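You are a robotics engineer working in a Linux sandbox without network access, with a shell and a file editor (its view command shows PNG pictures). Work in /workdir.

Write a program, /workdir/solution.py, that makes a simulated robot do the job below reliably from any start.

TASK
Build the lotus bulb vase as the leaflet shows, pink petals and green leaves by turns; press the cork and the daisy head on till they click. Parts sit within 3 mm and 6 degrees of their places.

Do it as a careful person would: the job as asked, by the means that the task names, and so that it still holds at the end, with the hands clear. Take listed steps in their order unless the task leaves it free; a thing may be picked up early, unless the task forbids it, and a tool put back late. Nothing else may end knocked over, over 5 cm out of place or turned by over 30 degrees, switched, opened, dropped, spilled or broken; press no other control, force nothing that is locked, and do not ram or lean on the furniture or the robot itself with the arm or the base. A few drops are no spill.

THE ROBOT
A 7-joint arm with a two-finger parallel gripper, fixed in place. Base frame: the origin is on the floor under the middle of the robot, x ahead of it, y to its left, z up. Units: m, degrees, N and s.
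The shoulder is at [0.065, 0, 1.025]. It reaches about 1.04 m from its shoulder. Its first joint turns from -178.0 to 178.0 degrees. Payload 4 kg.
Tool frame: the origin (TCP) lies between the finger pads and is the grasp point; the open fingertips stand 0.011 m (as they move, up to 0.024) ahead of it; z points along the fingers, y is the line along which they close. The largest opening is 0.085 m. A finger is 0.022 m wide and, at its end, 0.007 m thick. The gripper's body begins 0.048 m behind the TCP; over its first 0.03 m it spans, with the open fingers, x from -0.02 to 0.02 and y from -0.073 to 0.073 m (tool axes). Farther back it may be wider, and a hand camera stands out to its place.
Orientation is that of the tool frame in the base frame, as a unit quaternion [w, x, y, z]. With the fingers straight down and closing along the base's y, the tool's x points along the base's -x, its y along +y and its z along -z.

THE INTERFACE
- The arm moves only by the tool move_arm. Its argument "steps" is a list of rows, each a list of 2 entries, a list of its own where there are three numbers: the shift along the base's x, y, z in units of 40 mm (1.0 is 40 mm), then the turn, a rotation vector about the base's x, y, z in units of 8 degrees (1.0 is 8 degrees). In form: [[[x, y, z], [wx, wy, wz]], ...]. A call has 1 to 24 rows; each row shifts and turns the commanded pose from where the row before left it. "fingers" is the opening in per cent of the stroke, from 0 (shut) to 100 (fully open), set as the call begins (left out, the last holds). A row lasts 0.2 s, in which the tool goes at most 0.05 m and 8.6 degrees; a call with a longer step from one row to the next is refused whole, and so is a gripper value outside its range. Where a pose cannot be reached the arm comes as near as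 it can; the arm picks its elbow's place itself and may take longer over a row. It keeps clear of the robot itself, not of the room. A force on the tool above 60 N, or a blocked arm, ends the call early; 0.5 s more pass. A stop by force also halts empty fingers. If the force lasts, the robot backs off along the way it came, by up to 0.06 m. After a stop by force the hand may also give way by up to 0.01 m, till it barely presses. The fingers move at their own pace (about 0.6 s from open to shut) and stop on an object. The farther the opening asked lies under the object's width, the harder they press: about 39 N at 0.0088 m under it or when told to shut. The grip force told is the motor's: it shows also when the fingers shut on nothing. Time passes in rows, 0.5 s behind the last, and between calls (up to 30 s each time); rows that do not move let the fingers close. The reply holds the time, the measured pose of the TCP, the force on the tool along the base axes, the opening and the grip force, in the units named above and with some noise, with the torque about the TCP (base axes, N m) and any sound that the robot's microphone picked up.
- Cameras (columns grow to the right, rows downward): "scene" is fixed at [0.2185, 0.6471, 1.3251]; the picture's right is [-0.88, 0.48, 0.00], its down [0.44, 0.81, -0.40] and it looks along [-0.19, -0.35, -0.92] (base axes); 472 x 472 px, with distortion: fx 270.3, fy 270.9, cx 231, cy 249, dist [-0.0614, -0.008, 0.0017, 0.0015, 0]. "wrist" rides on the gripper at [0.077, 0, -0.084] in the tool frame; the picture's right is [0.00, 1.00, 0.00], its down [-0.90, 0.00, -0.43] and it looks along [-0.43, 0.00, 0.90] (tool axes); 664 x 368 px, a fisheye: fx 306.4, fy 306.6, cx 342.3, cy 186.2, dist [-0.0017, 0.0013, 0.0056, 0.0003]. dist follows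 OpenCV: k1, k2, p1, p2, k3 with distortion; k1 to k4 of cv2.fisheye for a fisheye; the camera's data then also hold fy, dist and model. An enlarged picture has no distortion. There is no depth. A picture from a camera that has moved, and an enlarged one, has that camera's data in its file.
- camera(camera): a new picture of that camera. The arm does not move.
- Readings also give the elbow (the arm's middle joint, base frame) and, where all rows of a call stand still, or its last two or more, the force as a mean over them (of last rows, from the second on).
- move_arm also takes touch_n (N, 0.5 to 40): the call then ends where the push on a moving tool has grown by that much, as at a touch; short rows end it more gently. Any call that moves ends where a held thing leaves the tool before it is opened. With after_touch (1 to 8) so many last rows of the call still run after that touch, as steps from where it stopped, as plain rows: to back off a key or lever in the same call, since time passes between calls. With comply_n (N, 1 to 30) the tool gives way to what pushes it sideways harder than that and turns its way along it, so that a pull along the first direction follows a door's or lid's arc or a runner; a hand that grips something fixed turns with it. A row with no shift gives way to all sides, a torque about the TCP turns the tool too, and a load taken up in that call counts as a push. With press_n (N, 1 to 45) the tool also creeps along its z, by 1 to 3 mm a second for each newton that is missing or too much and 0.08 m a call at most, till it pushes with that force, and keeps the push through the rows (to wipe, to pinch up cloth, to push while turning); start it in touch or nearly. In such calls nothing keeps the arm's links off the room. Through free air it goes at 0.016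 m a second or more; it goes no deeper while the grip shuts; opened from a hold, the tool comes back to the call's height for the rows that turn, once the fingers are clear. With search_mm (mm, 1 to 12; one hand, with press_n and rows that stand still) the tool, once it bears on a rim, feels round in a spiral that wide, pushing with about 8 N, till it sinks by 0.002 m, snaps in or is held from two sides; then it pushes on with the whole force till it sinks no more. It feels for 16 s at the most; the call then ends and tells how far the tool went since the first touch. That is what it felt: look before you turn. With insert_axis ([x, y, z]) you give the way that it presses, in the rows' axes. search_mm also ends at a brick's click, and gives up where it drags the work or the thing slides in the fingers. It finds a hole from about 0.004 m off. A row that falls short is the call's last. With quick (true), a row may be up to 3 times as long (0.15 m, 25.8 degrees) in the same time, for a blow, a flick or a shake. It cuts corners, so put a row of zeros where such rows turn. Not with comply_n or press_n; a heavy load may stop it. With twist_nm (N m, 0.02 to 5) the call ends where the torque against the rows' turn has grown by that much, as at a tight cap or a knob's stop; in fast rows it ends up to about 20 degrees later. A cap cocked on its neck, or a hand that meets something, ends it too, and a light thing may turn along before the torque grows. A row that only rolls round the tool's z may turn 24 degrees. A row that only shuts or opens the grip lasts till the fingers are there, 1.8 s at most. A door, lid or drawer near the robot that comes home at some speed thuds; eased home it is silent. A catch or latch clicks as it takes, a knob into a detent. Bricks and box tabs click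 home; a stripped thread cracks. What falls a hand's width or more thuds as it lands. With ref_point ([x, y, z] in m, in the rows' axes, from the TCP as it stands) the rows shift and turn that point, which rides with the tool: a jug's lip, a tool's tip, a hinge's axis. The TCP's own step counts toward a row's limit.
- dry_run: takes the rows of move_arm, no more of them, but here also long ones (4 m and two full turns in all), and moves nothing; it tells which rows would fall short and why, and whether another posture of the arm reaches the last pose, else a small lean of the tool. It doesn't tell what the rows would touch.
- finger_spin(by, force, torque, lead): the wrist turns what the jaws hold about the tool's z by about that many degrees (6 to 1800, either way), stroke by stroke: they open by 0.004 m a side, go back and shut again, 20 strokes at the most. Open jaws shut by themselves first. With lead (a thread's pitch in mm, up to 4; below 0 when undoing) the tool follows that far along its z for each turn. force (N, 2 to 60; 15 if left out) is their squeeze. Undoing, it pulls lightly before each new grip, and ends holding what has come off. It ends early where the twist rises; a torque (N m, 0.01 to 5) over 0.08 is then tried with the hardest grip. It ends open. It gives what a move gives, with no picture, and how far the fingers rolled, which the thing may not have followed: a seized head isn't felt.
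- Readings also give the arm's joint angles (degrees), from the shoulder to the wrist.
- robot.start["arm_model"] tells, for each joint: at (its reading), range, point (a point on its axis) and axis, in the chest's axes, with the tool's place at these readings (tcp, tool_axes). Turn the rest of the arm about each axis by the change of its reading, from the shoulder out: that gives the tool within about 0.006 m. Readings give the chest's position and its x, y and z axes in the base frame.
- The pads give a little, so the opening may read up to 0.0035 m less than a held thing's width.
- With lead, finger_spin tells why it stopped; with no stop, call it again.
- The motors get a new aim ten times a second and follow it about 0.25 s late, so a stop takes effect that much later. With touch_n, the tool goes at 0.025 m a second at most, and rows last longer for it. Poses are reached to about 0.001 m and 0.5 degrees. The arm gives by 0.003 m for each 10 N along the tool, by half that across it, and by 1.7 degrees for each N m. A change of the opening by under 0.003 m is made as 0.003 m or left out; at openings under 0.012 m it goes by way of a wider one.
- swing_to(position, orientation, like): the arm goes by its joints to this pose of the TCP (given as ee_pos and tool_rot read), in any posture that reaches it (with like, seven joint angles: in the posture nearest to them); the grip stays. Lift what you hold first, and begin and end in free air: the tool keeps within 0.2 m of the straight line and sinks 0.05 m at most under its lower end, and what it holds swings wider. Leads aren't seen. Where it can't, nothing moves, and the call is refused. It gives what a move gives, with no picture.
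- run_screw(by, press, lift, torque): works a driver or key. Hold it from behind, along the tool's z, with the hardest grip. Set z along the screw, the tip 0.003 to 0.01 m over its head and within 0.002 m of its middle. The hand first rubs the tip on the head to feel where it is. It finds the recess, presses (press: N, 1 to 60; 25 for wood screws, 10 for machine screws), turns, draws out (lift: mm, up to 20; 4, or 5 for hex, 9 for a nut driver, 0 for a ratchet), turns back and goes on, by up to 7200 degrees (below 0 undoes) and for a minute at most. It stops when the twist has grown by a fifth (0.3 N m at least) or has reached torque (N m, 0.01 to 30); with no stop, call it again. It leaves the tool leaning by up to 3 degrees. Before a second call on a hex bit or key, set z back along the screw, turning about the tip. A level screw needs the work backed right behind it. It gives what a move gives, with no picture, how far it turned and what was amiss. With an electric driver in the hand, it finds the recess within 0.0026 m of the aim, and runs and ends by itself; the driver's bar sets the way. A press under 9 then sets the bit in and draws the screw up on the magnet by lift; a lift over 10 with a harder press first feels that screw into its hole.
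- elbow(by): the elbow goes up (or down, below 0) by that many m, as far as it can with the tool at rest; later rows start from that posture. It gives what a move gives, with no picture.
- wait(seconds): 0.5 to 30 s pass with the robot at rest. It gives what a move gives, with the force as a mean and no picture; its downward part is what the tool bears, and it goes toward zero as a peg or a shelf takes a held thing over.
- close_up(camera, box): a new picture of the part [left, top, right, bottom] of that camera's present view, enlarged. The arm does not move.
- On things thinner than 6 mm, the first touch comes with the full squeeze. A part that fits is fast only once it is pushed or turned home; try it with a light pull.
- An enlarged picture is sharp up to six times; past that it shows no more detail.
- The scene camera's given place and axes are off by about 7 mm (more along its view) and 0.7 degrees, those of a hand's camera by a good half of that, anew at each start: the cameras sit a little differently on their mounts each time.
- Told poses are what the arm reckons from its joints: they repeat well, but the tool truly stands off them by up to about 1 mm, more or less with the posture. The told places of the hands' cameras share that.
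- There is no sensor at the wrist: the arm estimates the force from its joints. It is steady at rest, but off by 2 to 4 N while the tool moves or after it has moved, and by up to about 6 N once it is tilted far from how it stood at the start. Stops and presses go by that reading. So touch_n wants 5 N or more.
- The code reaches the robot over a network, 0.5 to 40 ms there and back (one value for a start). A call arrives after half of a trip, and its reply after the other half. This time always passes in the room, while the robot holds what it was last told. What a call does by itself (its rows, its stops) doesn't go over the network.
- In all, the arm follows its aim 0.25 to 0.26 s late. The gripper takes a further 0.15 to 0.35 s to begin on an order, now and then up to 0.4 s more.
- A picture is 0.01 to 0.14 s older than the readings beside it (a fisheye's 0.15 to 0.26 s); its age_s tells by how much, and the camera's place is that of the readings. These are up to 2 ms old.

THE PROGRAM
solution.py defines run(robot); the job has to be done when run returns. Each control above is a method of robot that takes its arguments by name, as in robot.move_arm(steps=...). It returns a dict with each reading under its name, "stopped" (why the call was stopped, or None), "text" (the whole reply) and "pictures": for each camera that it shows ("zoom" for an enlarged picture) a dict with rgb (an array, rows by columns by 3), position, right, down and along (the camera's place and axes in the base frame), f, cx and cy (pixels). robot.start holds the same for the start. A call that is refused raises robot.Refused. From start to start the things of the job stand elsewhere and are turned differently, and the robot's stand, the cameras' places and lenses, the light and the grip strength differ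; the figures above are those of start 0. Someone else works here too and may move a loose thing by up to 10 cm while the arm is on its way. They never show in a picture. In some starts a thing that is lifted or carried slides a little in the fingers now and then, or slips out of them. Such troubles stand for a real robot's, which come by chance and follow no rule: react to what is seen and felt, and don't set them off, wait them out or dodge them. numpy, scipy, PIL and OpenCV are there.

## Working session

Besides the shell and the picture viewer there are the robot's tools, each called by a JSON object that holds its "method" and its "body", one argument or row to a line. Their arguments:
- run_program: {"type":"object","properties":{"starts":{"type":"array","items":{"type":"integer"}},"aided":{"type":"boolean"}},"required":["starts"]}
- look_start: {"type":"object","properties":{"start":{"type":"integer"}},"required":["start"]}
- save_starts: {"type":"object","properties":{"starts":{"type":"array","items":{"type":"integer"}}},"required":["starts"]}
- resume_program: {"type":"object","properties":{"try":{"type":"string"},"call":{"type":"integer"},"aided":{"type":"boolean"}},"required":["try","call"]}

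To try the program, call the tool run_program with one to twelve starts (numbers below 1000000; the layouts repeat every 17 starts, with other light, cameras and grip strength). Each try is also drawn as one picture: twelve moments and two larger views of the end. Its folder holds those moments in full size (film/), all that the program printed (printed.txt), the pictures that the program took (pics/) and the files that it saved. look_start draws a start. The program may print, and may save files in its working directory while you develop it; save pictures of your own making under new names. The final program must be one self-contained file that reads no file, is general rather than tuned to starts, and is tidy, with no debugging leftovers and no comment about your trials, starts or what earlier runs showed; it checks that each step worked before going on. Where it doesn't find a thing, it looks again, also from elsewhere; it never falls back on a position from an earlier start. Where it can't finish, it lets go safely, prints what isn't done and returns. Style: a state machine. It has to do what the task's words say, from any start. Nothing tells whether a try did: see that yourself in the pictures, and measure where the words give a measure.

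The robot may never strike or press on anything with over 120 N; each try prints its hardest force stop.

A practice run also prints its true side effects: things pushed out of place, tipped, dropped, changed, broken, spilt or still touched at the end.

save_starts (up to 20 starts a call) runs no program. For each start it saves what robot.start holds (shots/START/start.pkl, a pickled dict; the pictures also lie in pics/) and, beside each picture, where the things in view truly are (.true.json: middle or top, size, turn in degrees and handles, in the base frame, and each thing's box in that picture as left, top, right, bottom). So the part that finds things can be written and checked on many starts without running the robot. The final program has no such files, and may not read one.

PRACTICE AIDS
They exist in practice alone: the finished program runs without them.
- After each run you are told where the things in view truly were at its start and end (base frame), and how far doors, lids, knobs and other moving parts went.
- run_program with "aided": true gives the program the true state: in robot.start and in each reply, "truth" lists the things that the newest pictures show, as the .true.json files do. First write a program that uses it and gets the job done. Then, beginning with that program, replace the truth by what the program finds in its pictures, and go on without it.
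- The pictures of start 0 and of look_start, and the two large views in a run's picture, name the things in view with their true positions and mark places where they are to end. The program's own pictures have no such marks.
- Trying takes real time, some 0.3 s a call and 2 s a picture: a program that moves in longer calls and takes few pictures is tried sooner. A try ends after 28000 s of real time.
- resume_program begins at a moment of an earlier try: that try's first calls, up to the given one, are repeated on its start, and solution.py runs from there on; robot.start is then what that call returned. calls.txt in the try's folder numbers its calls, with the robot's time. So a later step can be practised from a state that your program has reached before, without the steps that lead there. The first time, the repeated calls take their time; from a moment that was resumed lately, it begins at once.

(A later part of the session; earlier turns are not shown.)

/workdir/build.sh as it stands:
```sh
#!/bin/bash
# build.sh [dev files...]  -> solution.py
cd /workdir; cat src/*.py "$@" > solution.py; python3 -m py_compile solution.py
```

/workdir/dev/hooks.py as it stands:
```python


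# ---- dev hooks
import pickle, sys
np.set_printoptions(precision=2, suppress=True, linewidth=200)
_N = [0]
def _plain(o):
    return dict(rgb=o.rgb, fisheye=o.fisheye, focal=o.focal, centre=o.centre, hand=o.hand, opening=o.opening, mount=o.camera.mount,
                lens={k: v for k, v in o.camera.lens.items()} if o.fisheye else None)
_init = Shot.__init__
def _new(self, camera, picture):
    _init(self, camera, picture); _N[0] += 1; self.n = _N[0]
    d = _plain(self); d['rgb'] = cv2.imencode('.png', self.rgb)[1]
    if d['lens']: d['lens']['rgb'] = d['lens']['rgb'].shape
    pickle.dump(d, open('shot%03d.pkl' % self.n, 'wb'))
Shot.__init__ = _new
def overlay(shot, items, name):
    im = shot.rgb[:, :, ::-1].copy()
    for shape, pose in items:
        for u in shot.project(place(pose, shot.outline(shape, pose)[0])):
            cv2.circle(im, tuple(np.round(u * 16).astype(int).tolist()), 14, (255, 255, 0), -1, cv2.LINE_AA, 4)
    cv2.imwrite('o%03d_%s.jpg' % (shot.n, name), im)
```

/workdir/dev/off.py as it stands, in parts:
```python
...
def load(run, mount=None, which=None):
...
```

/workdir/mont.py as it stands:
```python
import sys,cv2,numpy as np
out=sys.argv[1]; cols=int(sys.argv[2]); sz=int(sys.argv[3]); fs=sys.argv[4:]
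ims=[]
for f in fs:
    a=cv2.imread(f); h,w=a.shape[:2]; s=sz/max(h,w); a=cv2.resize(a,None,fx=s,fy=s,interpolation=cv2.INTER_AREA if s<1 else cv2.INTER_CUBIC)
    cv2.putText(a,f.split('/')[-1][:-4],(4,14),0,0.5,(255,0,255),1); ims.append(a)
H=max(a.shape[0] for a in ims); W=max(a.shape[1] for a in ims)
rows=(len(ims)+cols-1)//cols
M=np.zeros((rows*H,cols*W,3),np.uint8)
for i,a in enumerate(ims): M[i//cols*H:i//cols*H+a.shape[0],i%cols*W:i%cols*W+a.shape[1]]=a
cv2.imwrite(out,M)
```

View /workdir/tmp/m.png

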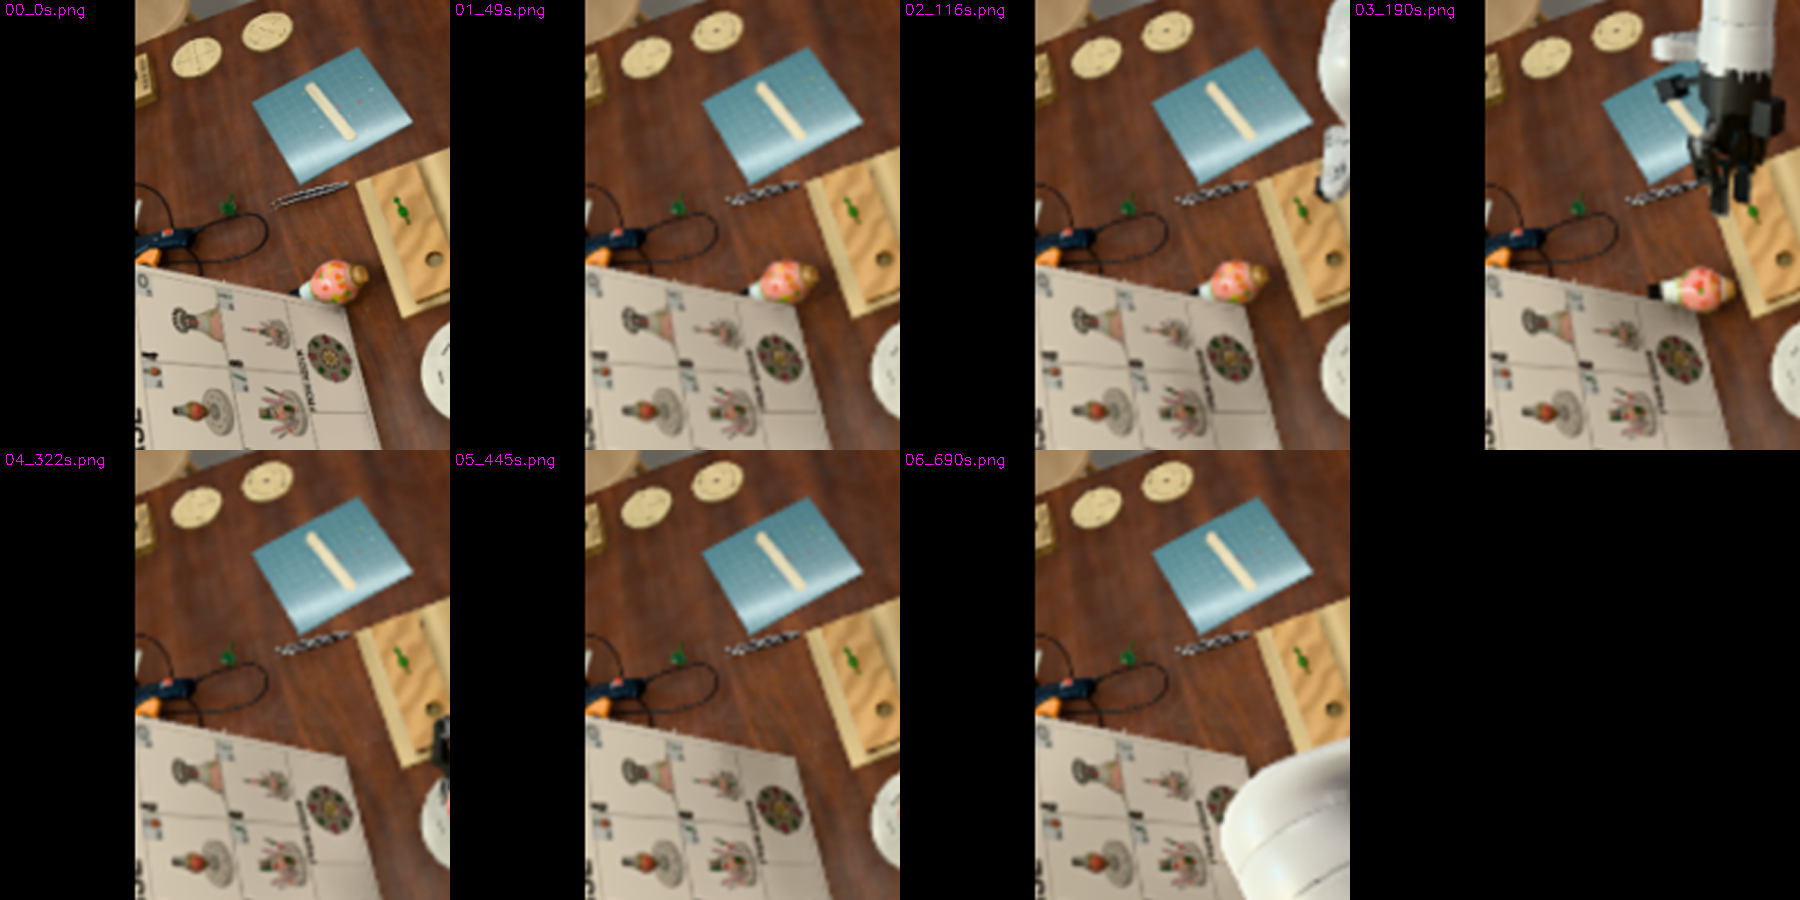

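```bash
cd /workdir && python3 - <<'EOF'
import cv2,glob,numpy as np
fs=sorted(glob.glob('runs/061_start109/film/*.png'))[:6]
ims=[]
for f in fs:
    a=cv2.imread(f)
    c=a[80:220,190:350]
    c=cv2.resize(c,None,fx=3.2,fy=3.2,interpolation=cv2.INTER_CUBIC); cv2.putText(c,f.split('/')[-1],(4,14),0,.5,(255,0,255),1); ims.append(c)
cv2.imwrite('tmp/m.png',np.vstack([np.hstack(ims[:3]),np.hstack(ims[3:])]))
EOF
```

```text
(no output)
```

View /workdir/tmp/m.png

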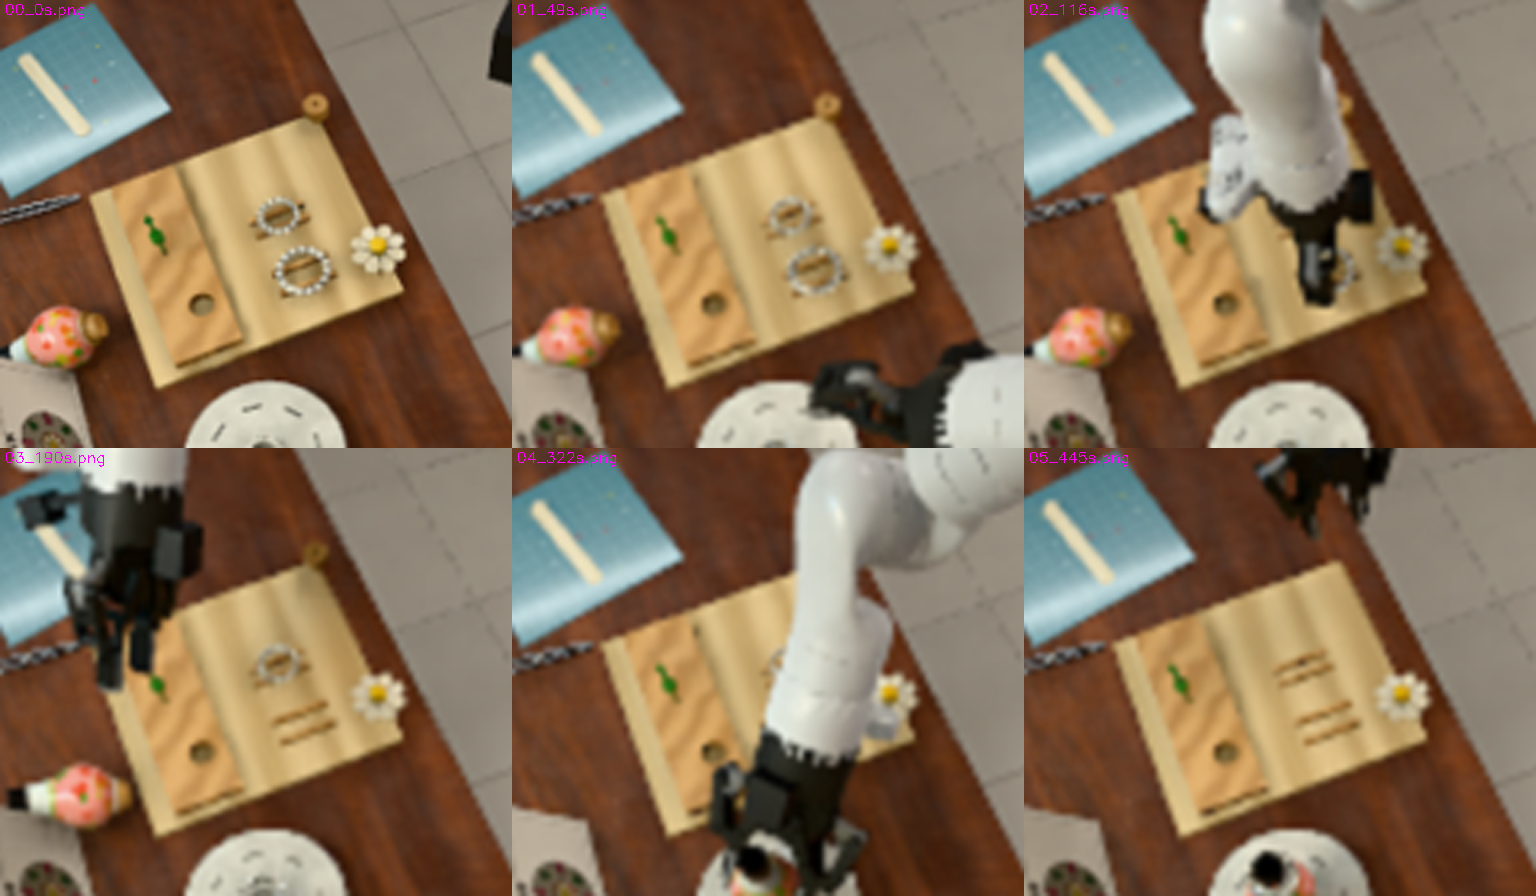

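```bash
cd /workdir && P=runs/061_start109/pics; python3 mont.py tmp/m.png 4 330 $P/126_zoom.png $P/131_zoom.png $P/142_zoom.png $P/144_zoom.png $P/156_zoom.png $P/169_zoom.png $P/172_zoom.png $P/207_zoom.png; for n in 131 142 144 156 169 214; do python3 -c "
import json;d=json.load(open('$P/${n}_zoom.json'));print($n,d['position'],d['along'])"; done; python3 story.py 057_start92 2>/dev/null | head -8; grep -n "" runs/057_start92/log.txt | sed -n 30,75p | cut -c1-200
```

```text
131 [0.8063, 0.3273, 0.9496] [-0.0228, -0.0214, -0.9996]
142 [0.6769, -0.0428, 0.9095] [0.2255, 0.6398, -0.7348]
144 [0.6822, -0.0421, 0.9013] [0.2243, 0.6398, -0.7351]
156 [0.7059, -0.0319, 0.9251] [0.0015, 0.6325, -0.7745]
169 [0.5712, 0.2342, 0.8719] [0.114, 0.9032, -0.4137]
214 [0.7433, 0.1646, 0.9271] [-0.3219, -0.292, -0.9006]
== 057_start92
large ring #47: p0/0>disc
bulb #74: !74 no way to move the bulb; DRAG st-NO 0.18/0.08 [781 316 782] t90 st 0.80/0.70 [867 294 786] t105
bulb #105: p130/28>table p40/65>disc
small ring #158: p0/0>bulb
cork #186: p30/60>bulb PRESS
petal #252: p0/1>disc
petal #277: p0/3>disc
30:     #68 12 {'touch_n': 5} z800.6 F [-0.4, -1.0, 3.2] w53.1 35.6 |  | 
31:       at [ 0.7  0.3 -0.3] aim [0. 0.]
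32:RELEASE large ring #68 cpu 43
33:   short -0.34
34:CHECK large ring #71 cpu 43
35:   disc 1.00 [ 0.18  0.11 -0.39] mm [ 0. -0.  0.] deg shot 20
36:   measure large ring 0.86/0.87 [0.6  0.06 0.82] mm [-0.  -0.  -0.4] deg shot 21
37:   off [0.6  0.06 0.82] mm [-0.  -0.  -0.4] deg
38:CHOOSE large ring #74 cpu 43
39:APPROACH bulb #74 cpu 43
40:RECOVER bulb #74 cpu 46 there is no way to move the bulb
41:DRAG bulb #74 cpu 46
42:     #75 3 {'fingers': 0.0} z843.4 F [-1.1, 0.1, -0.1] w0.0 37.1 |  | 
43:     #77 14 {'touch_n': 5} z843.8 F [1.0, -0.6, 2.2] w0.0 37.0 | stopped in row 14: the force on the tool changed by as much as was asked | 
44:     #79 17 {'touch_n': 12} z840.0 F [0.2, -0.7, 1.4] w0.0 37.2 |  | 
45:STAND_BACK bulb #80 cpu 52
46:LOCATE bulb #83 cpu 52
47:   study bulb False 0.18/0.08 [781.8 316.3 782.1] axis az -15 tilt 90.3 x tilt 179.7 sunk 7.2 from [780. 326. 786.] shots [22, 23, 24] cpu 60
48:   study bulb True 0.80/0.70 [867.7 294.8 786.1] axis az 59 tilt 104.8 x tilt 165.2 sunk -0.3 from [868. 295. 786.] shots [26, 27, 28] cpu 69
49:CHOOSE bulb #105 cpu 69
50:APPROACH bulb #105 cpu 69
51:   plan w60 cost 3.98 lean 28->25 roll 56->-114 final ('table', None) [-4.1  0.  38. ] pitch 130 open 74 cpu 71
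52:   confirm bulb True 0.82/0.76 [867.5 294.9 785.7] tilt 105.0 moved [-0.3  0.1  0. ] shot 29
53:GRASP bulb #109 cpu 71
54:     #111 5 {'touch_n': 7} z796.8 F [-0.1, -1.2, 0.8] w73.9 0.1 |  | 
55:     #112 3 {'touch_n': 7} z794.3 F [-1.4, -0.5, 1.2] w73.9 0.1 |  | 
56:     #113 3 {'fingers': 59.99999999999999} z794.8 F [-1.7, -1.4, 3.1] w59.5 35.4 |  | 
57:CARRY bulb #114 cpu 71
58:   measure bulb 0.77/0.69 [0.21 0.06 0.03] mm [-0.1 -0.3  0.1] deg shot 31
59:SET_DOWN bulb #120 cpu 75
60:     #121 11 {'touch_n': 5} z803.3 F [-1.3, -0.5, 3.9] w59.5 35.8 |  | 
61:RELEASE bulb #121 cpu 75
62:   short -0.47
63:APPROACH bulb #124 cpu 75
64:   plan w60 cost 1.73 lean 65->40 roll 126->-65 final ('disc', 0) [ 3.5  0.  45.6] pitch 40 open 74 cpu 75
65:   confirm bulb True 0.82/0.75 [704.4  45.7 793.7] tilt 105.0 moved [-3.7  0.6 -0. ] shot 32
66:GRASP bulb #131 cpu 76
67:     #133 5 {'touch_n': 7} z801.3 F [-0.5, 0.7, -1.4] w74.9 0.1 |  | 
68:     #134 8 {'touch_n': 9} z800.9 F [-1.2, 1.1, -0.8] w74.9 0.1 |  | 
69:     #135 3 {'touch_n': 7} z799.7 F [-1.3, 1.8, -0.6] w74.9 0.1 |  | 
70:     #136 3 {'fingers': 59.99999999999999} z799.9 F [-1.4, 1.8, -1.0] w58.2 28.1 |  | 
71:CARRY bulb #137 cpu 76
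72:   measure bulb 0.60/0.73 [-0.55 -0.17 -0.23] mm [-0.1  0.3 -0. ] deg shot 34
73:   disc 1.00 [0.29 0.03 0.21] mm [ 0. -0.  0.] deg shot 35
74:INSERT bulb #144 cpu 79
75:     #145 9 {'touch_n': 9} z835.3 F [-1.3, 1.6, -0.4] w58.2 27.7 |  | 
```

View /workdir/tmp/m.png

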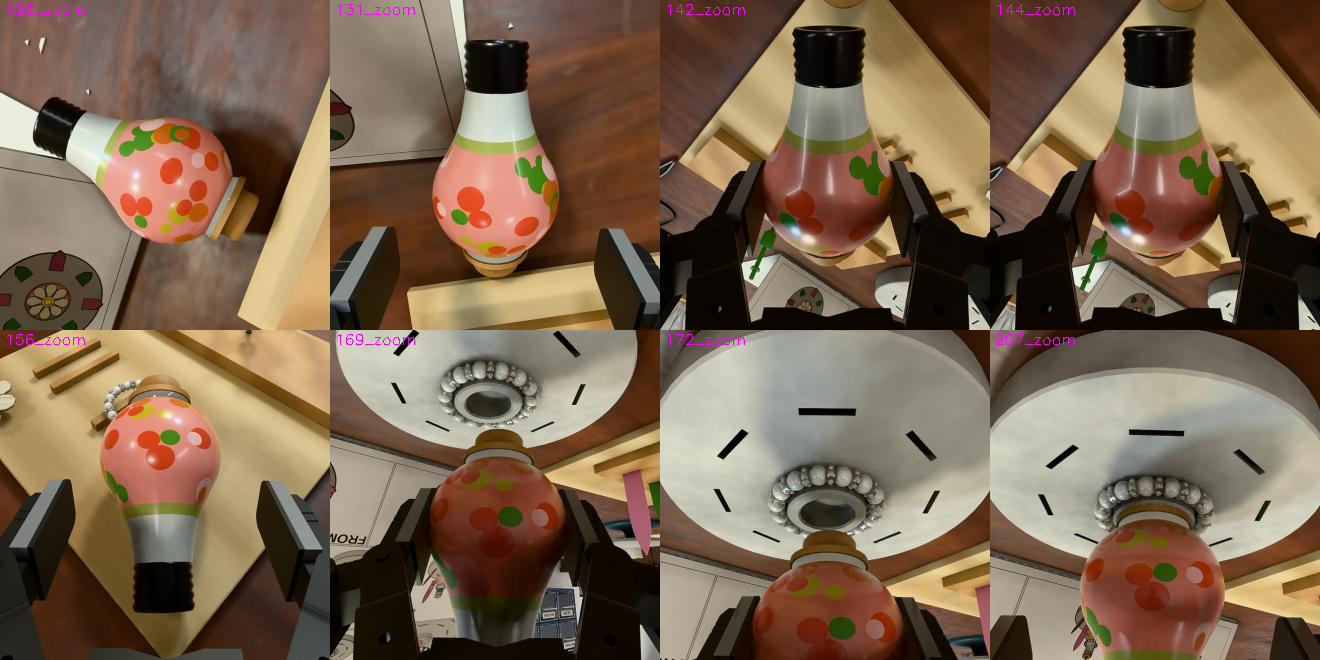

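```bash
cd /workdir && P=runs/061_start108/pics; ls $P | grep png | sed 's/_zoom.png//;s/.png//' | tr '\n' ' '; python3 - <<'EOF'
import json,glob,numpy as np
P='runs/061_start108/pics'
# pictures that look at the leaf slot
t=np.array([0.455,0.238,0.80])
out=[]
for f in sorted(glob.glob(P+'/*.json'),key=lambda f:int(f.split('/')[-1].split('_')[0])):
    d=json.load(open(f))
    if 'position' not in d: continue
    v=t-np.array(d['position']); z=v@d['along']
    if z<=0: continue
    u=d['f']*(v@d['right'])/z+d['cx']; w=d['f']*(v@d['down'])/z+d['cy']
    if 0<u<664 and 0<w<664 and 'zoom' in f: out.append(f.split('/')[-1].split('_')[0])
print(); print(out)
EOF
```

```text
000_scene 000_wrist 005_wrist 006 010_wrist 014_wrist 018 022 028 033 037 041 045 049 052 056 059 064 076 078 079 088 089 094 1010 1012 1013 1014 1015 1025 1026 1027 1028 103 1041 1044 1049 1052 1056 1059 105 1064 106 1072 1074 1075 1076 1077 1078 1102 1105_wrist 123 124 129 138 140 141 142 159 160 161 166 170 184 186 187 188 203 237 241 249 252 253 268 269 273 285 287 288 296 297 301 313 315 316 374 375 379 388 390 391 409 410 415 424 427 428 444 445 450 462 464 465 553 555 556 586 587 591 600 602 603 618 619 623 634 636 637 708 710 711 792 794 795 827 828 833 841 843 844 845 846 917 919 920 921 922 
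['006', '018', '022', '028', '033', '037', '049', '076', '078', '079', '088', '103', '105', '106', '123', '124', '138', '140', '141', '142', '159', '160', '161', '184', '186', '187', '188', '203', '237', '249', '252', '253', '268', '269', '285', '287', '288', '296', '297', '313', '315', '316', '374', '375', '388', '390', '391', '409', '410', '424', '427', '428', '444', '462', '464', '465', '556', '586', '600', '602', '603', '618', '634', '636', '637', '708', '710', '711', '792', '794', '795', '827', '828', '844', '845', '920', '921', '1010', '1012', '1013', '1014', '1025', '1026', '1028', '1075', '1076', '1078', '1102']
```

View /workdir/runs/061_start102/film.png

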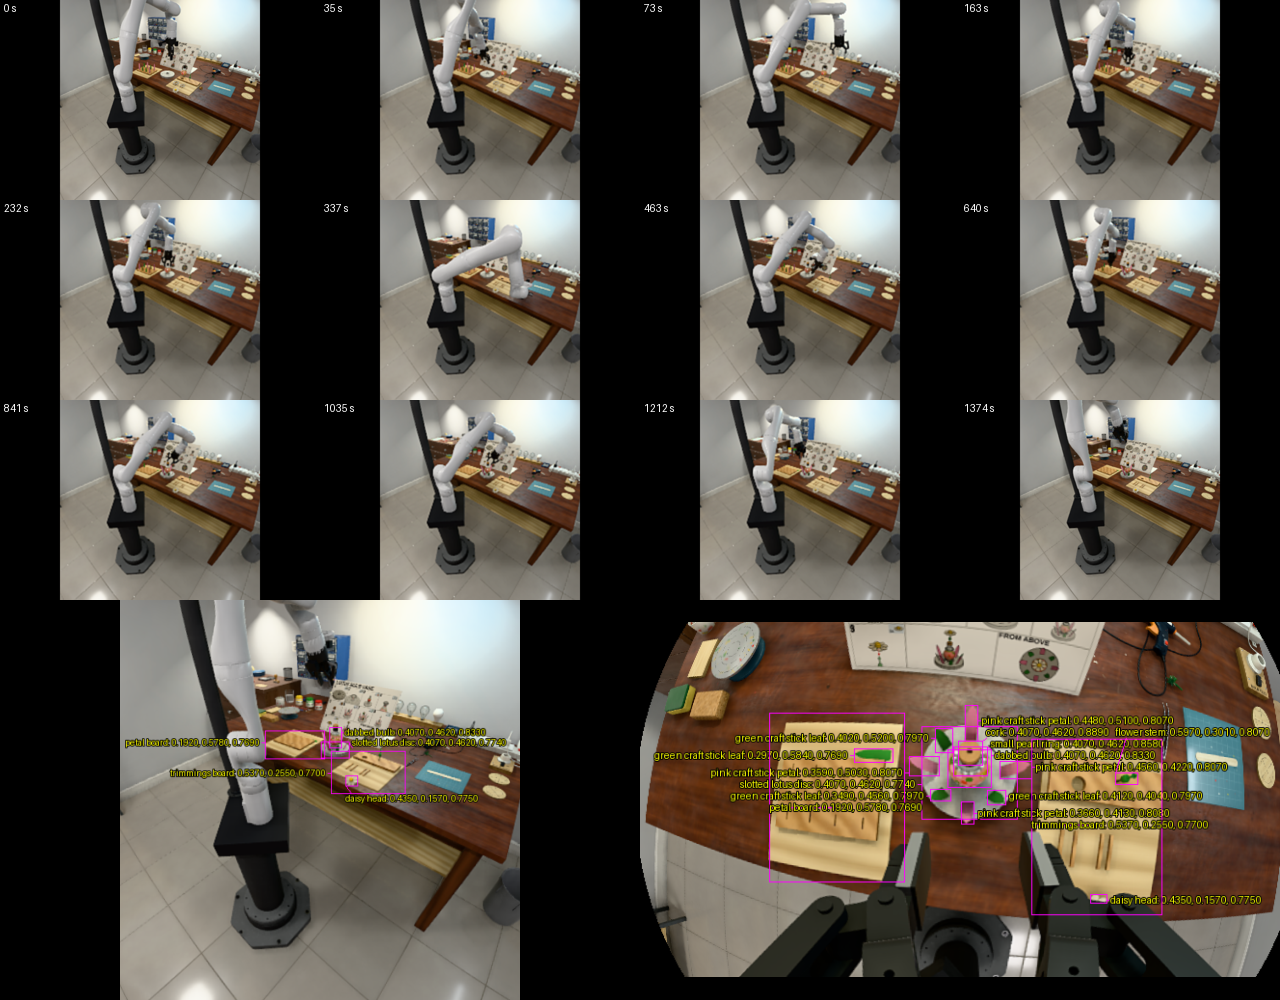

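```bash
cd /workdir && P=runs/061_start102/pics; ls $P | grep png | sed 's/_zoom.png//;s/.png//' | sort -n | tail -50 | tr '\n' ' '; L=$(ls $P | grep zoom.png | sort -n | tail -36 | awk 'NR%2==1' | sed "s#^#$P/#"); python3 mont.py tmp/m.png 6 260 $L; P=runs/061_start108/pics; python3 mont.py tmp/m2.png 5 320 $(for n in 637 708 711 792 794 795 827 828 844 845 920 1013 1025 1076 1102; do echo $P/${n}_zoom.png; done)
```

```text
547 561 564 568 571 575 579 583 596 598 599 614 615 630 634 638 641 646 649 663 666 670 673 677 680 694 697 701 704 708 711 725 728 732 735 739 743 756 760 764 767 771 774 787 790 795 798 802 806 809_wrist 
```

View /workdir/tmp/m.png

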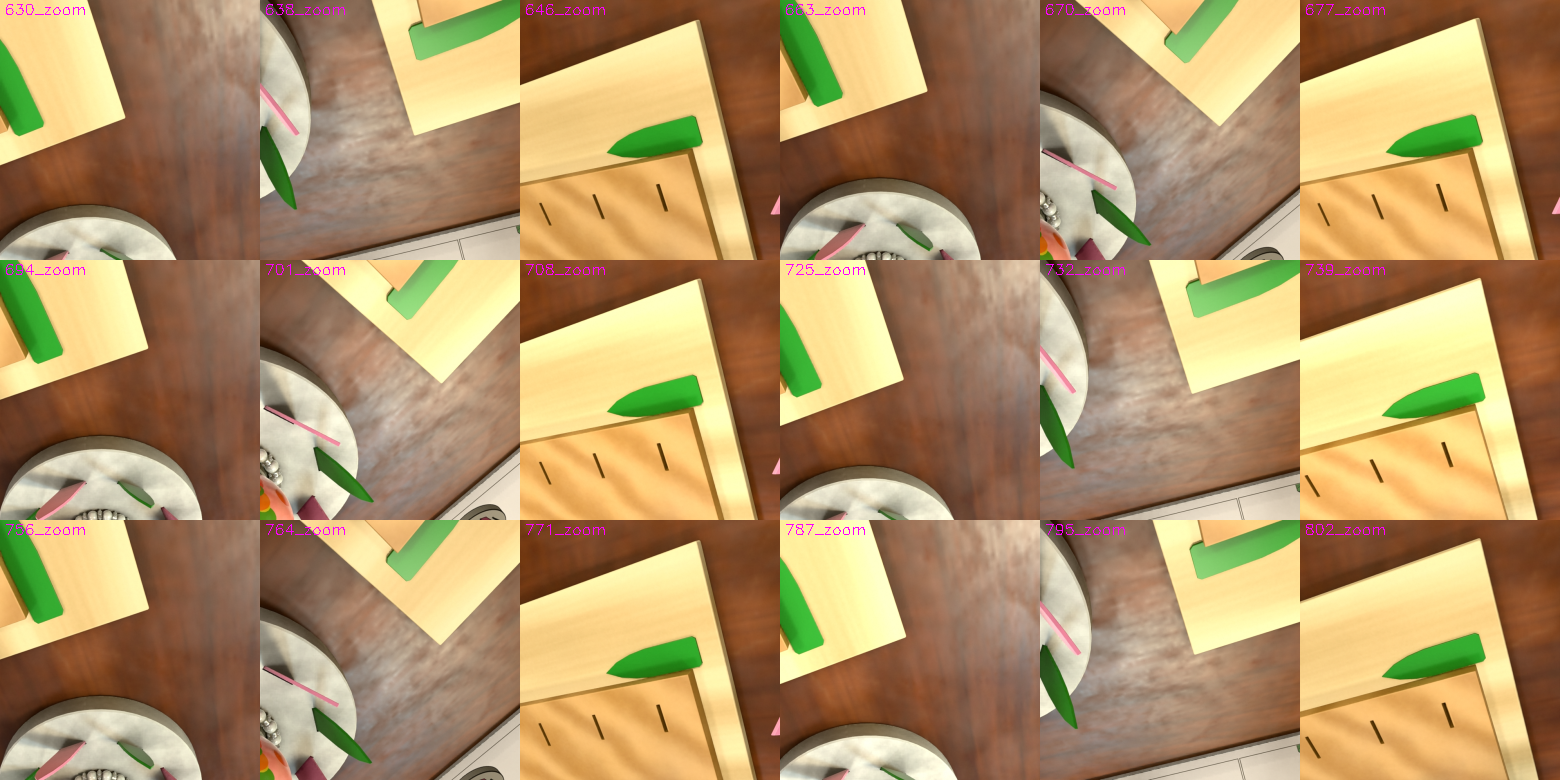

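View /workdir/tmp/m2.png

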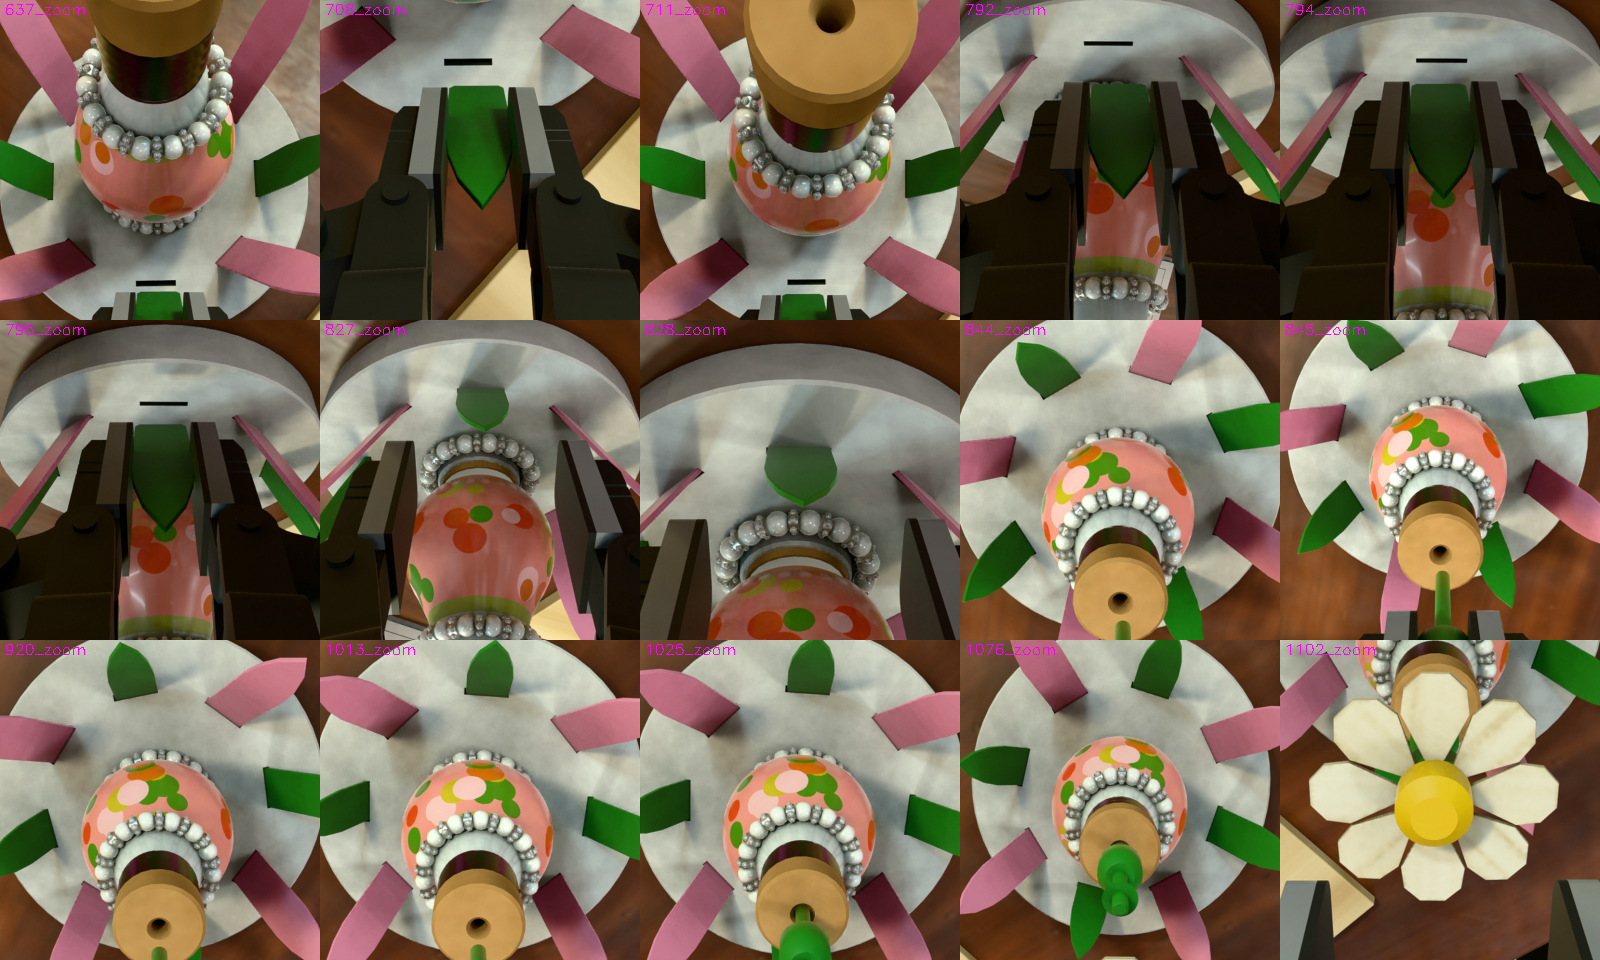

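```bash
cd /workdir && ./build.sh dev/hooks.py dev/log.py && diff -r src tmp/src_061 && echo same
```

```text
same
```

{"method": "run_program", "body": {
  "starts": [102,108]
}}

```text
start 102: the program ran to its end; ended at 861 s after 527 calls; force stops 0; side effects: none; picture: runs/062_start102/film.png
truly, at the start (base frame, m): slotted lotus disc middle [0.407, 0.462, 0.774], turned 140.0 degrees; pink craft stick petal middle [0.111, 0.598, 0.812], turned 48.0 degrees; green craft stick leaf middle [0.184, 0.532, 0.801], turned 48.0 degrees; pink craft stick petal middle [0.202, 0.624, 0.812], turned 48.0 degrees; green craft stick leaf middle [0.147, 0.566, 0.801], turned 48.0 degrees; pink craft stick petal middle [0.222, 0.498, 0.812], turned 48.0 degrees; green craft stick leaf middle [0.163, 0.659, 0.801], turned 48.0 degrees; pink craft stick petal middle [0.276, 0.557, 0.812], turned 48.0 degrees; green craft stick leaf middle [0.237, 0.592, 0.801], turned 48.0 degrees; large pearl ring middle [0.46, 0.269, 0.779], turned -45.0 degrees; dabbed bulb middle [0.566, 0.405, 0.823], turned 107.0 degrees; small pearl ring middle [0.509, 0.219, 0.778], turned -45.0 degrees; flower stem middle [0.597, 0.301, 0.807], turned -45.0 degrees; cork middle [0.663, 0.171, 0.772], turned 66.0 degrees; daisy head middle [0.435, 0.157, 0.775], turned 100.0 degrees; trimmings board middle [0.537, 0.255, 0.77], turned -45.0 degrees
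truly, at the end (base frame, m): slotted lotus disc middle [0.407, 0.462, 0.774], turned 140.0 degrees; pink craft stick petal middle [0.448, 0.51, 0.807], turned -40.0 degrees; green craft stick leaf middle [0.349, 0.456, 0.797], turned 95.0 degrees; pink craft stick petal middle [0.359, 0.502, 0.807], turned 50.0 degrees; green craft stick leaf middle [0.466, 0.468, 0.797], turned 95.0 degrees; pink craft stick petal middle [0.456, 0.422, 0.807], turned 50.0 degrees; green craft stick leaf middle [0.402, 0.52, 0.797], turned 5.0 degrees; pink craft stick petal middle [0.367, 0.414, 0.807], turned -40.0 degrees; green craft stick leaf middle [0.413, 0.404, 0.797], turned 5.0 degrees; dabbed bulb middle [0.407, 0.462, 0.833], turned 121.0 degrees; small pearl ring middle [0.407, 0.462, 0.857], turned -7.0 degrees; flower stem middle [0.407, 0.462, 0.921], turned -11.0 degrees; cork middle [0.407, 0.462, 0.889], turned 118.0 degrees; daisy head middle [0.407, 0.462, 0.963], turned -120.0 degrees; trimmings board middle [0.537, 0.255, 0.77], turned -45.0 degrees; petal board middle [0.192, 0.578, 0.769], turned -42.0 degrees
The vase is built.
calls 527 shots 109 cpu 89

start 108: the program ran to its end; ended at 1236 s after 740 calls; force stops 0; side effects: none; picture: runs/062_start108/film.png
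truly, at the start (base frame, m): slotted lotus disc middle [0.461, 0.296, 0.774], turned -49.0 degrees; pink craft stick petal middle [0.193, 0.478, 0.812], turned 55.0 degrees; green craft stick leaf middle [0.274, 0.422, 0.801], turned 55.0 degrees; pink craft stick petal middle [0.28, 0.515, 0.812], turned 55.0 degrees; green craft stick leaf middle [0.232, 0.451, 0.801], turned 55.0 degrees; pink craft stick petal middle [0.316, 0.393, 0.812], turned 55.0 degrees; pink craft stick petal middle [0.362, 0.458, 0.812], turned 55.0 degrees; green craft stick leaf middle [0.319, 0.488, 0.801], turned 55.0 degrees; large pearl ring middle [0.527, 0.141, 0.779], turned -46.0 degrees; dabbed bulb middle [0.607, 0.21, 0.825], turned -46.0 degrees; small pearl ring middle [0.575, 0.09, 0.778], turned -46.0 degrees; flower stem middle [0.666, 0.17, 0.807], turned -46.0 degrees; cork middle [0.761, 0.136, 0.779], turned 72.0 degrees; daisy head middle [0.73, 0.198, 0.775], turned -53.0 degrees; petal board middle [0.276, 0.469, 0.769], turned -35.0 degrees
truly, at the end (base frame, m): slotted lotus disc middle [0.46, 0.296, 0.774], turned -49.0 degrees; pink craft stick petal middle [0.502, 0.249, 0.807], turned -139.0 degrees; green craft stick leaf middle [0.456, 0.238, 0.797], turned -4.0 degrees; pink craft stick petal middle [0.419, 0.343, 0.807], turned 41.0 degrees; green craft stick leaf middle [0.402, 0.3, 0.797], turned -94.0 degrees; pink craft stick petal middle [0.507, 0.338, 0.807], turned -49.0 degrees; green craft stick leaf middle [0.465, 0.354, 0.797], turned -4.0 degrees; pink craft stick petal middle [0.413, 0.254, 0.808], turned 131.0 degrees; green craft stick leaf middle [0.518, 0.292, 0.797], turned 86.0 degrees; dabbed bulb middle [0.46, 0.296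, 0.833], turned -31.0 degrees; small pearl ring middle [0.461, 0.296, 0.857], turned -30.0 degrees; flower stem middle [0.46, 0.296, 0.921], turned -32.0 degrees; cork middle [0.46, 0.296, 0.889], turned 95.0 degrees; daisy head middle [0.46, 0.296, 0.963], turned -52.0 degrees; lotus leaflet middle [0.635, 0.53, 0.893], turned -44.0 degrees; trimmings board middle [0.604, 0.125, 0.77], turned -46.0 degrees
truly, parts that move: tweezers arm turns from 0 (shut) to 4 (open) degrees: -0 at the start, -0 to -0 on the way, -0 at the end; turntable plate turns from 0 (shut) to 360 (open) degrees: -0 at the start, -0 to -0 on the way, -0 at the end
390 Setback: the petal does not go in
422 Setback: the petal does not sit as it should
602 Setback: the leaf does not go in
670 Setback: there is no way to move the daisy
The vase is built.
calls 740 shots 124 cpu 142
```

```bash
cd /workdir && python3 story.py 062_start108; awk '/^APPROACH petal/{c++} c>=4' runs/062_start108/log.txt | sed -n 1,175p | cut -c1-150 | sed 's/| stopped in row \([0-9]*\): the force on the tool changed by as much as was asked |/T\1/' | grep -v "^     #.*|  | *$" | head -150
```

```text
== 062_start108
large ring #47: p0/0>disc
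bulb #77: p0/0>disc
small ring #109: p0/0>bulb
cork #135: p10/10>bulb PRESS
petal #202: p0/1>disc
petal #232: p5/9>disc
petal #260: p0/2>disc
petal #297: p20/24>disc !390 does not go in; !422 does not sit as it should; st 0.83/0.50 [411 253 810] t24
leaf #435: p10/9>disc
leaf #470: p5/4>disc
leaf #500: p10/9>disc
leaf #529: p10/11>disc !602 does not go in;
stem #630: p0/0>cork
daisy #670: !670 no way to move the daisy; DRAG st 0.78/0.40 [726 194 772] t1 st 0.80/0.54 [727 194 770] t0
daisy #701: p0/0>stem
APPROACH petal #297 cpu 63
   plan w18 cost 0.20 lean 24->3 roll -63->6 final ('disc', 2) [ 0.   6.2 57. ] pitch 20 open 32 cpu 64
   confirm petal True 0.98/0.90 [361.9 456.9 812.5] tilt 3.1 moved [ 1.2 -1.5 -0.1] shot 61
GRASP petal #301 cpu 64
CARRY petal #307 cpu 64
   measure petal 0.95/0.67 [0.52 0.18 0.06] mm [ 0.1  0.1 -5.1] deg shot 63
   disc 1.00 [-0.7   0.48  0.  ] mm [0.  0.  0.1] deg shot 64
INSERT petal #313 cpu 67
       at [ 0.1 -0.7 16.3] aim [-0.  -0.4]
       at [-0.8 -0.4 16.5] aim [-0.  -0.4]
       at [-0.5 -0.4 15.6] aim [-0.  -0.4]
       at [-0.5 -0.3 16.7] aim [-0.  -0.4]
       at [-0.6 -0.1 15.7] aim [-0.  -0.4]
       at [-0.9  0.1 16.3] aim [-0.  -0.4]
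       at [-0.8  0.2 16.3] aim [-0.  -0.4]
       at [-0.8 -0.7 16.1] aim [-0.  -0.4]
     #322 19 {'touch_n': 5} z836.2 F [-0.5, 0.2, 1.3] w18.0 44.9 T7 
       at [ 0.1 -0.9 13.1] aim [-0.  -0.4]
     #324 16 {'touch_n': 5} z835.6 F [-0.7, -0.3, -0.7] w18.0 44.9 T4 
       at [-0.9 -0.6 12.6] aim [ 0.1 -0. ]
     #326 16 {'touch_n': 5} z835.6 F [1.6, 0.1, -1.3] w18.0 44.6 T4 
       at [-0.2 -0.6 12.7] aim [-0.9  0.3]
     #328 16 {'touch_n': 5} z835.4 F [0.4, 2.8, -0.4] w18.0 44.9 T3 
       at [-0.3 -0.1 12.7] aim [-0.2  0.3]
       at [-0.9  1.9 15.7] aim [-0.   0.5]
       at [-0.9  1.8 15.7] aim [-0.   0.5]
       at [ 0.5  1.1 16.7] aim [-0.   0.5]
       at [-1.2  0.7 16. ] aim [-0.   0.5]
       at [ 0.3  1.1 16.1] aim [-0.   0.5]
       at [-0.2  0.1 15.6] aim [-0.   0.5]
       at [-0.7  0.9 15.9] aim [-0.   0.5]
       at [-0.5  1.5 16.8] aim [-0.   0.5]
     #338 19 {'touch_n': 5} z835.1 F [-1.0, -1.5, 0.5] w18.0 45.3 T6 
       at [-0.1  0.7 12.5] aim [-0.   0.5]
     #340 16 {'touch_n': 5} z835.2 F [-1.9, -1.2, 0.4] w18.0 44.5 T4 
       at [-0.2  0.8 12.8] aim [-0.1  1.6]
     #342 16 {'touch_n': 5} z835.0 F [-1.1, 0.1, -0.9] w18.0 45.0 T4 
       at [-0.3  1.2 12.8] aim [-0.2  1.7]
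     #344 16 {'touch_n': 5} z835.9 F [0.4, -0.2, 2.3] w18.0 44.7 T4 
       at [-0.4  1.8 13.9] aim [-0.3  2.1]
       at [-0.4 -0.4 15.4] aim [-0.  -2.2]
       at [ 1.  -1.6 16. ] aim [-0.  -2.2]
       at [-0.1 -1.7 16.1] aim [-0.  -2.2]
       at [-1.6 -1.8 15.1] aim [-0.  -2.2]
       at [-0.6 -1.9 16.4] aim [-0.  -2.2]
       at [-0.4 -1.8 16.3] aim [-0.  -2.2]
       at [-0.4 -2.2 16.1] aim [-0.  -2.2]
       at [-0.4 -2.  16.7] aim [-0.  -2.2]
     #354 19 {'touch_n': 5} z836.1 F [0.1, -0.2, -0.4] w18.0 44.8 T7 
       at [-0.7 -2.4 12.4] aim [-0.  -2.2]
     #356 15 {'touch_n': 5} z836.1 F [-0.4, -0.7, 0.3] w18.0 45.0 T3 
       at [-0.8 -2.3 12.4] aim [-0.7 -1.5]
     #358 16 {'touch_n': 5} z835.8 F [-2.8, 0.0, 0.1] w18.0 44.7 T4 
       at [-0.5 -0.9 12.7] aim [-0.8 -1.4]
     #360 16 {'touch_n': 5} z835.5 F [-1.6, 0.2, 0.7] w18.0 44.8 T3 
       at [ 0.2 -0.2 12.6] aim [-0.5  0. ]
       at [-0.1 -1.7 16.3] aim [ 0.6 -2.2]
       at [ 0.5 -1.7 15.6] aim [ 0.6 -2.2]
       at [-0.2 -1.2 16.3] aim [ 0.6 -2.2]
       at [ 0.1 -1.8 16.7] aim [ 0.6 -2.2]
       at [-1.  -2.  15.9] aim [ 0.6 -2.2]
       at [ 0.6 -1.7 16.2] aim [ 0.6 -2.2]
       at [ 0.2 -2.4 16.5] aim [ 0.6 -2.2]
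       at [ 1.  -2.1 15.9] aim [ 0.6 -2.2]
     #370 19 {'touch_n': 5} z835.5 F [-1.4, -1.3, 0.1] w18.0 45.3 T7 
       at [ 0.6 -2.  11.9] aim [ 0.6 -2.2]
     #372 15 {'touch_n': 5} z835.4 F [-1.2, 0.6, 0.4] w18.0 45.2 T3 
       at [ 0.  -1.6 12. ] aim [ 0.6 -1.1]
     #374 15 {'touch_n': 5} z835.3 F [-1.9, -0.1, 0.4] w18.0 44.7 T3 
       at [-0.5 -0.8 12.2] aim [ 0.  -0.7]
     #376 15 {'touch_n': 5} z835.3 F [0.0, -0.6, 0.5] w18.0 45.0 T4 
       at [ 0.2  0.3 12.7] aim [-0.5  0.1]
       at [ 0.7  0.9 15.6] aim [0.9 1.1]
       at [ 0.6  1.2 15.9] aim [0.9 1.1]
       at [ 0.6  1.1 16. ] aim [0.9 1.1]
       at [ 0.4  1.3 16.2] aim [0.9 1.1]
       at [ 1.   1.2 15.4] aim [0.9 1.1]
     #383 19 {'touch_n': 5} z834.9 F [0.1, -1.0, -1.8] w18.0 44.3 T8 
       at [ 0.1  1.8 12.8] aim [0.9 1.1]
     #385 16 {'touch_n': 5} z834.8 F [0.6, -0.5, -1.6] w18.0 45.1 T3 
       at [ 0.2  1.9 12.8] aim [0.1 2.7]
     #387 16 {'touch_n': 5} z833.8 F [-2.0, -0.4, -1.1] w18.0 45.0 T4 
       at [ 0.1  3.4 12.3] aim [0.2 2.8]
     #389 16 {'touch_n': 5} z833.5 F [-0.9, 0.0, 0.2] w18.0 44.9 T4 
       at [ 0.7  3.7 12.2] aim [0.1 4.3]
RECOVER petal #390 cpu 67 the petal does not go in
   short 18.23
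BACK_OUT petal #390 cpu 67
   plan w18 cost 0.00 lean -1->3 roll 8->8 final ('disc', 2) [-0.1 -6.5 57.5] pitch 20 open 18 cpu 67
CARRY petal #391 cpu 67
   measure petal 0.93/0.78 [ 0.65 -2.61 -0.77] mm [-0.7 -0.6  3.8] deg shot 66
   disc 0.96 [-0.31  0.24 -0.16] mm [-0.  -0.  -0.1] deg shot 67
INSERT petal #397 cpu 68
       at [-0.1 -0.6 16.2] aim [-0.  -0.4]
       at [ 0.5 -0.5 16.4] aim [-0.  -0.4]
       at [-0.4  0.4 15.5] aim [-0.  -0.4]
       at [-0.6 -0.3 16.2] aim [-0.  -0.4]
       at [-0.6 -0.6 15.9] aim [-0.  -0.4]
       at [-0.5  0.3 16.2] aim [-0.  -0.4]
       at [-0.2 -0.2 16.3] aim [-0.  -0.4]
       at [-1.  -0.1 16.3] aim [-0.  -0.4]
     #406 19 {'touch_n': 5} z834.4 F [-1.9, -1.4, -2.0] w18.0 44.6 T8 
       at [-0.1 -0.2 11.7] aim [-0.  -0.4]
     #408 15 {'touch_n': 5} z830.6 F [-0.8, -0.2, 0.1] w18.0 44.9 T7 
       at [-0.7  0.9  8.1] aim [-0.1  0.7]
     #410 11 {'touch_n': 6} z830.6 F [-0.1, 0.1, 0.7] w18.0 44.5 T4 
       at [-0.7  0.8  8. ] aim [-0.7  0.9]
   rock 2
     #412 11 {'touch_n': 7} z830.2 F [0.0, 0.6, -0.1] w18.0 44.7 T4 
       at [-0.6  0.6  8.2] aim [-0.7  0.8]
   rock -4
     #414 11 {'touch_n': 7} z827.9 F [-1.1, -0.3, 0.3] w18.0 45.2 T7 
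       at [-0.7  0.5  4.4] aim [-0.6  0.6]
   rock -1.5
     #416 8 {'touch_n': 7} z825.0 F [-1.5, -0.2, 1.4] w18.0 43.9 T7 
       at [-0.8  0.4  0.7] aim [-0.7  0.5]
RELEASE petal #416 cpu 68
   short 0.74
CHECK petal #419 cpu 68
   disc 1.00 [ 0.44 -0.25  0.04] mm [0.  0.  0.2] deg shot 68
   measure petal 0.88/0.84 [-0.16 -0.14  3.11] mm [ 4.5 -0.2  0.1] deg shot 69
RECOVER petal #422 cpu 69 the petal does not sit as it should
STAND_BACK petal #422 cpu 69
LOCATE petal #425 cpu 69
   study petal True 0.83/0.50 [411.9 253.3 810.2] axis az -138 tilt 24.5 x tilt 89.3 sunk 11.0 from [411. 254. 807.] shots [70, 71, 72] cpu 74
CHOOSE petal #435 cpu 74
```

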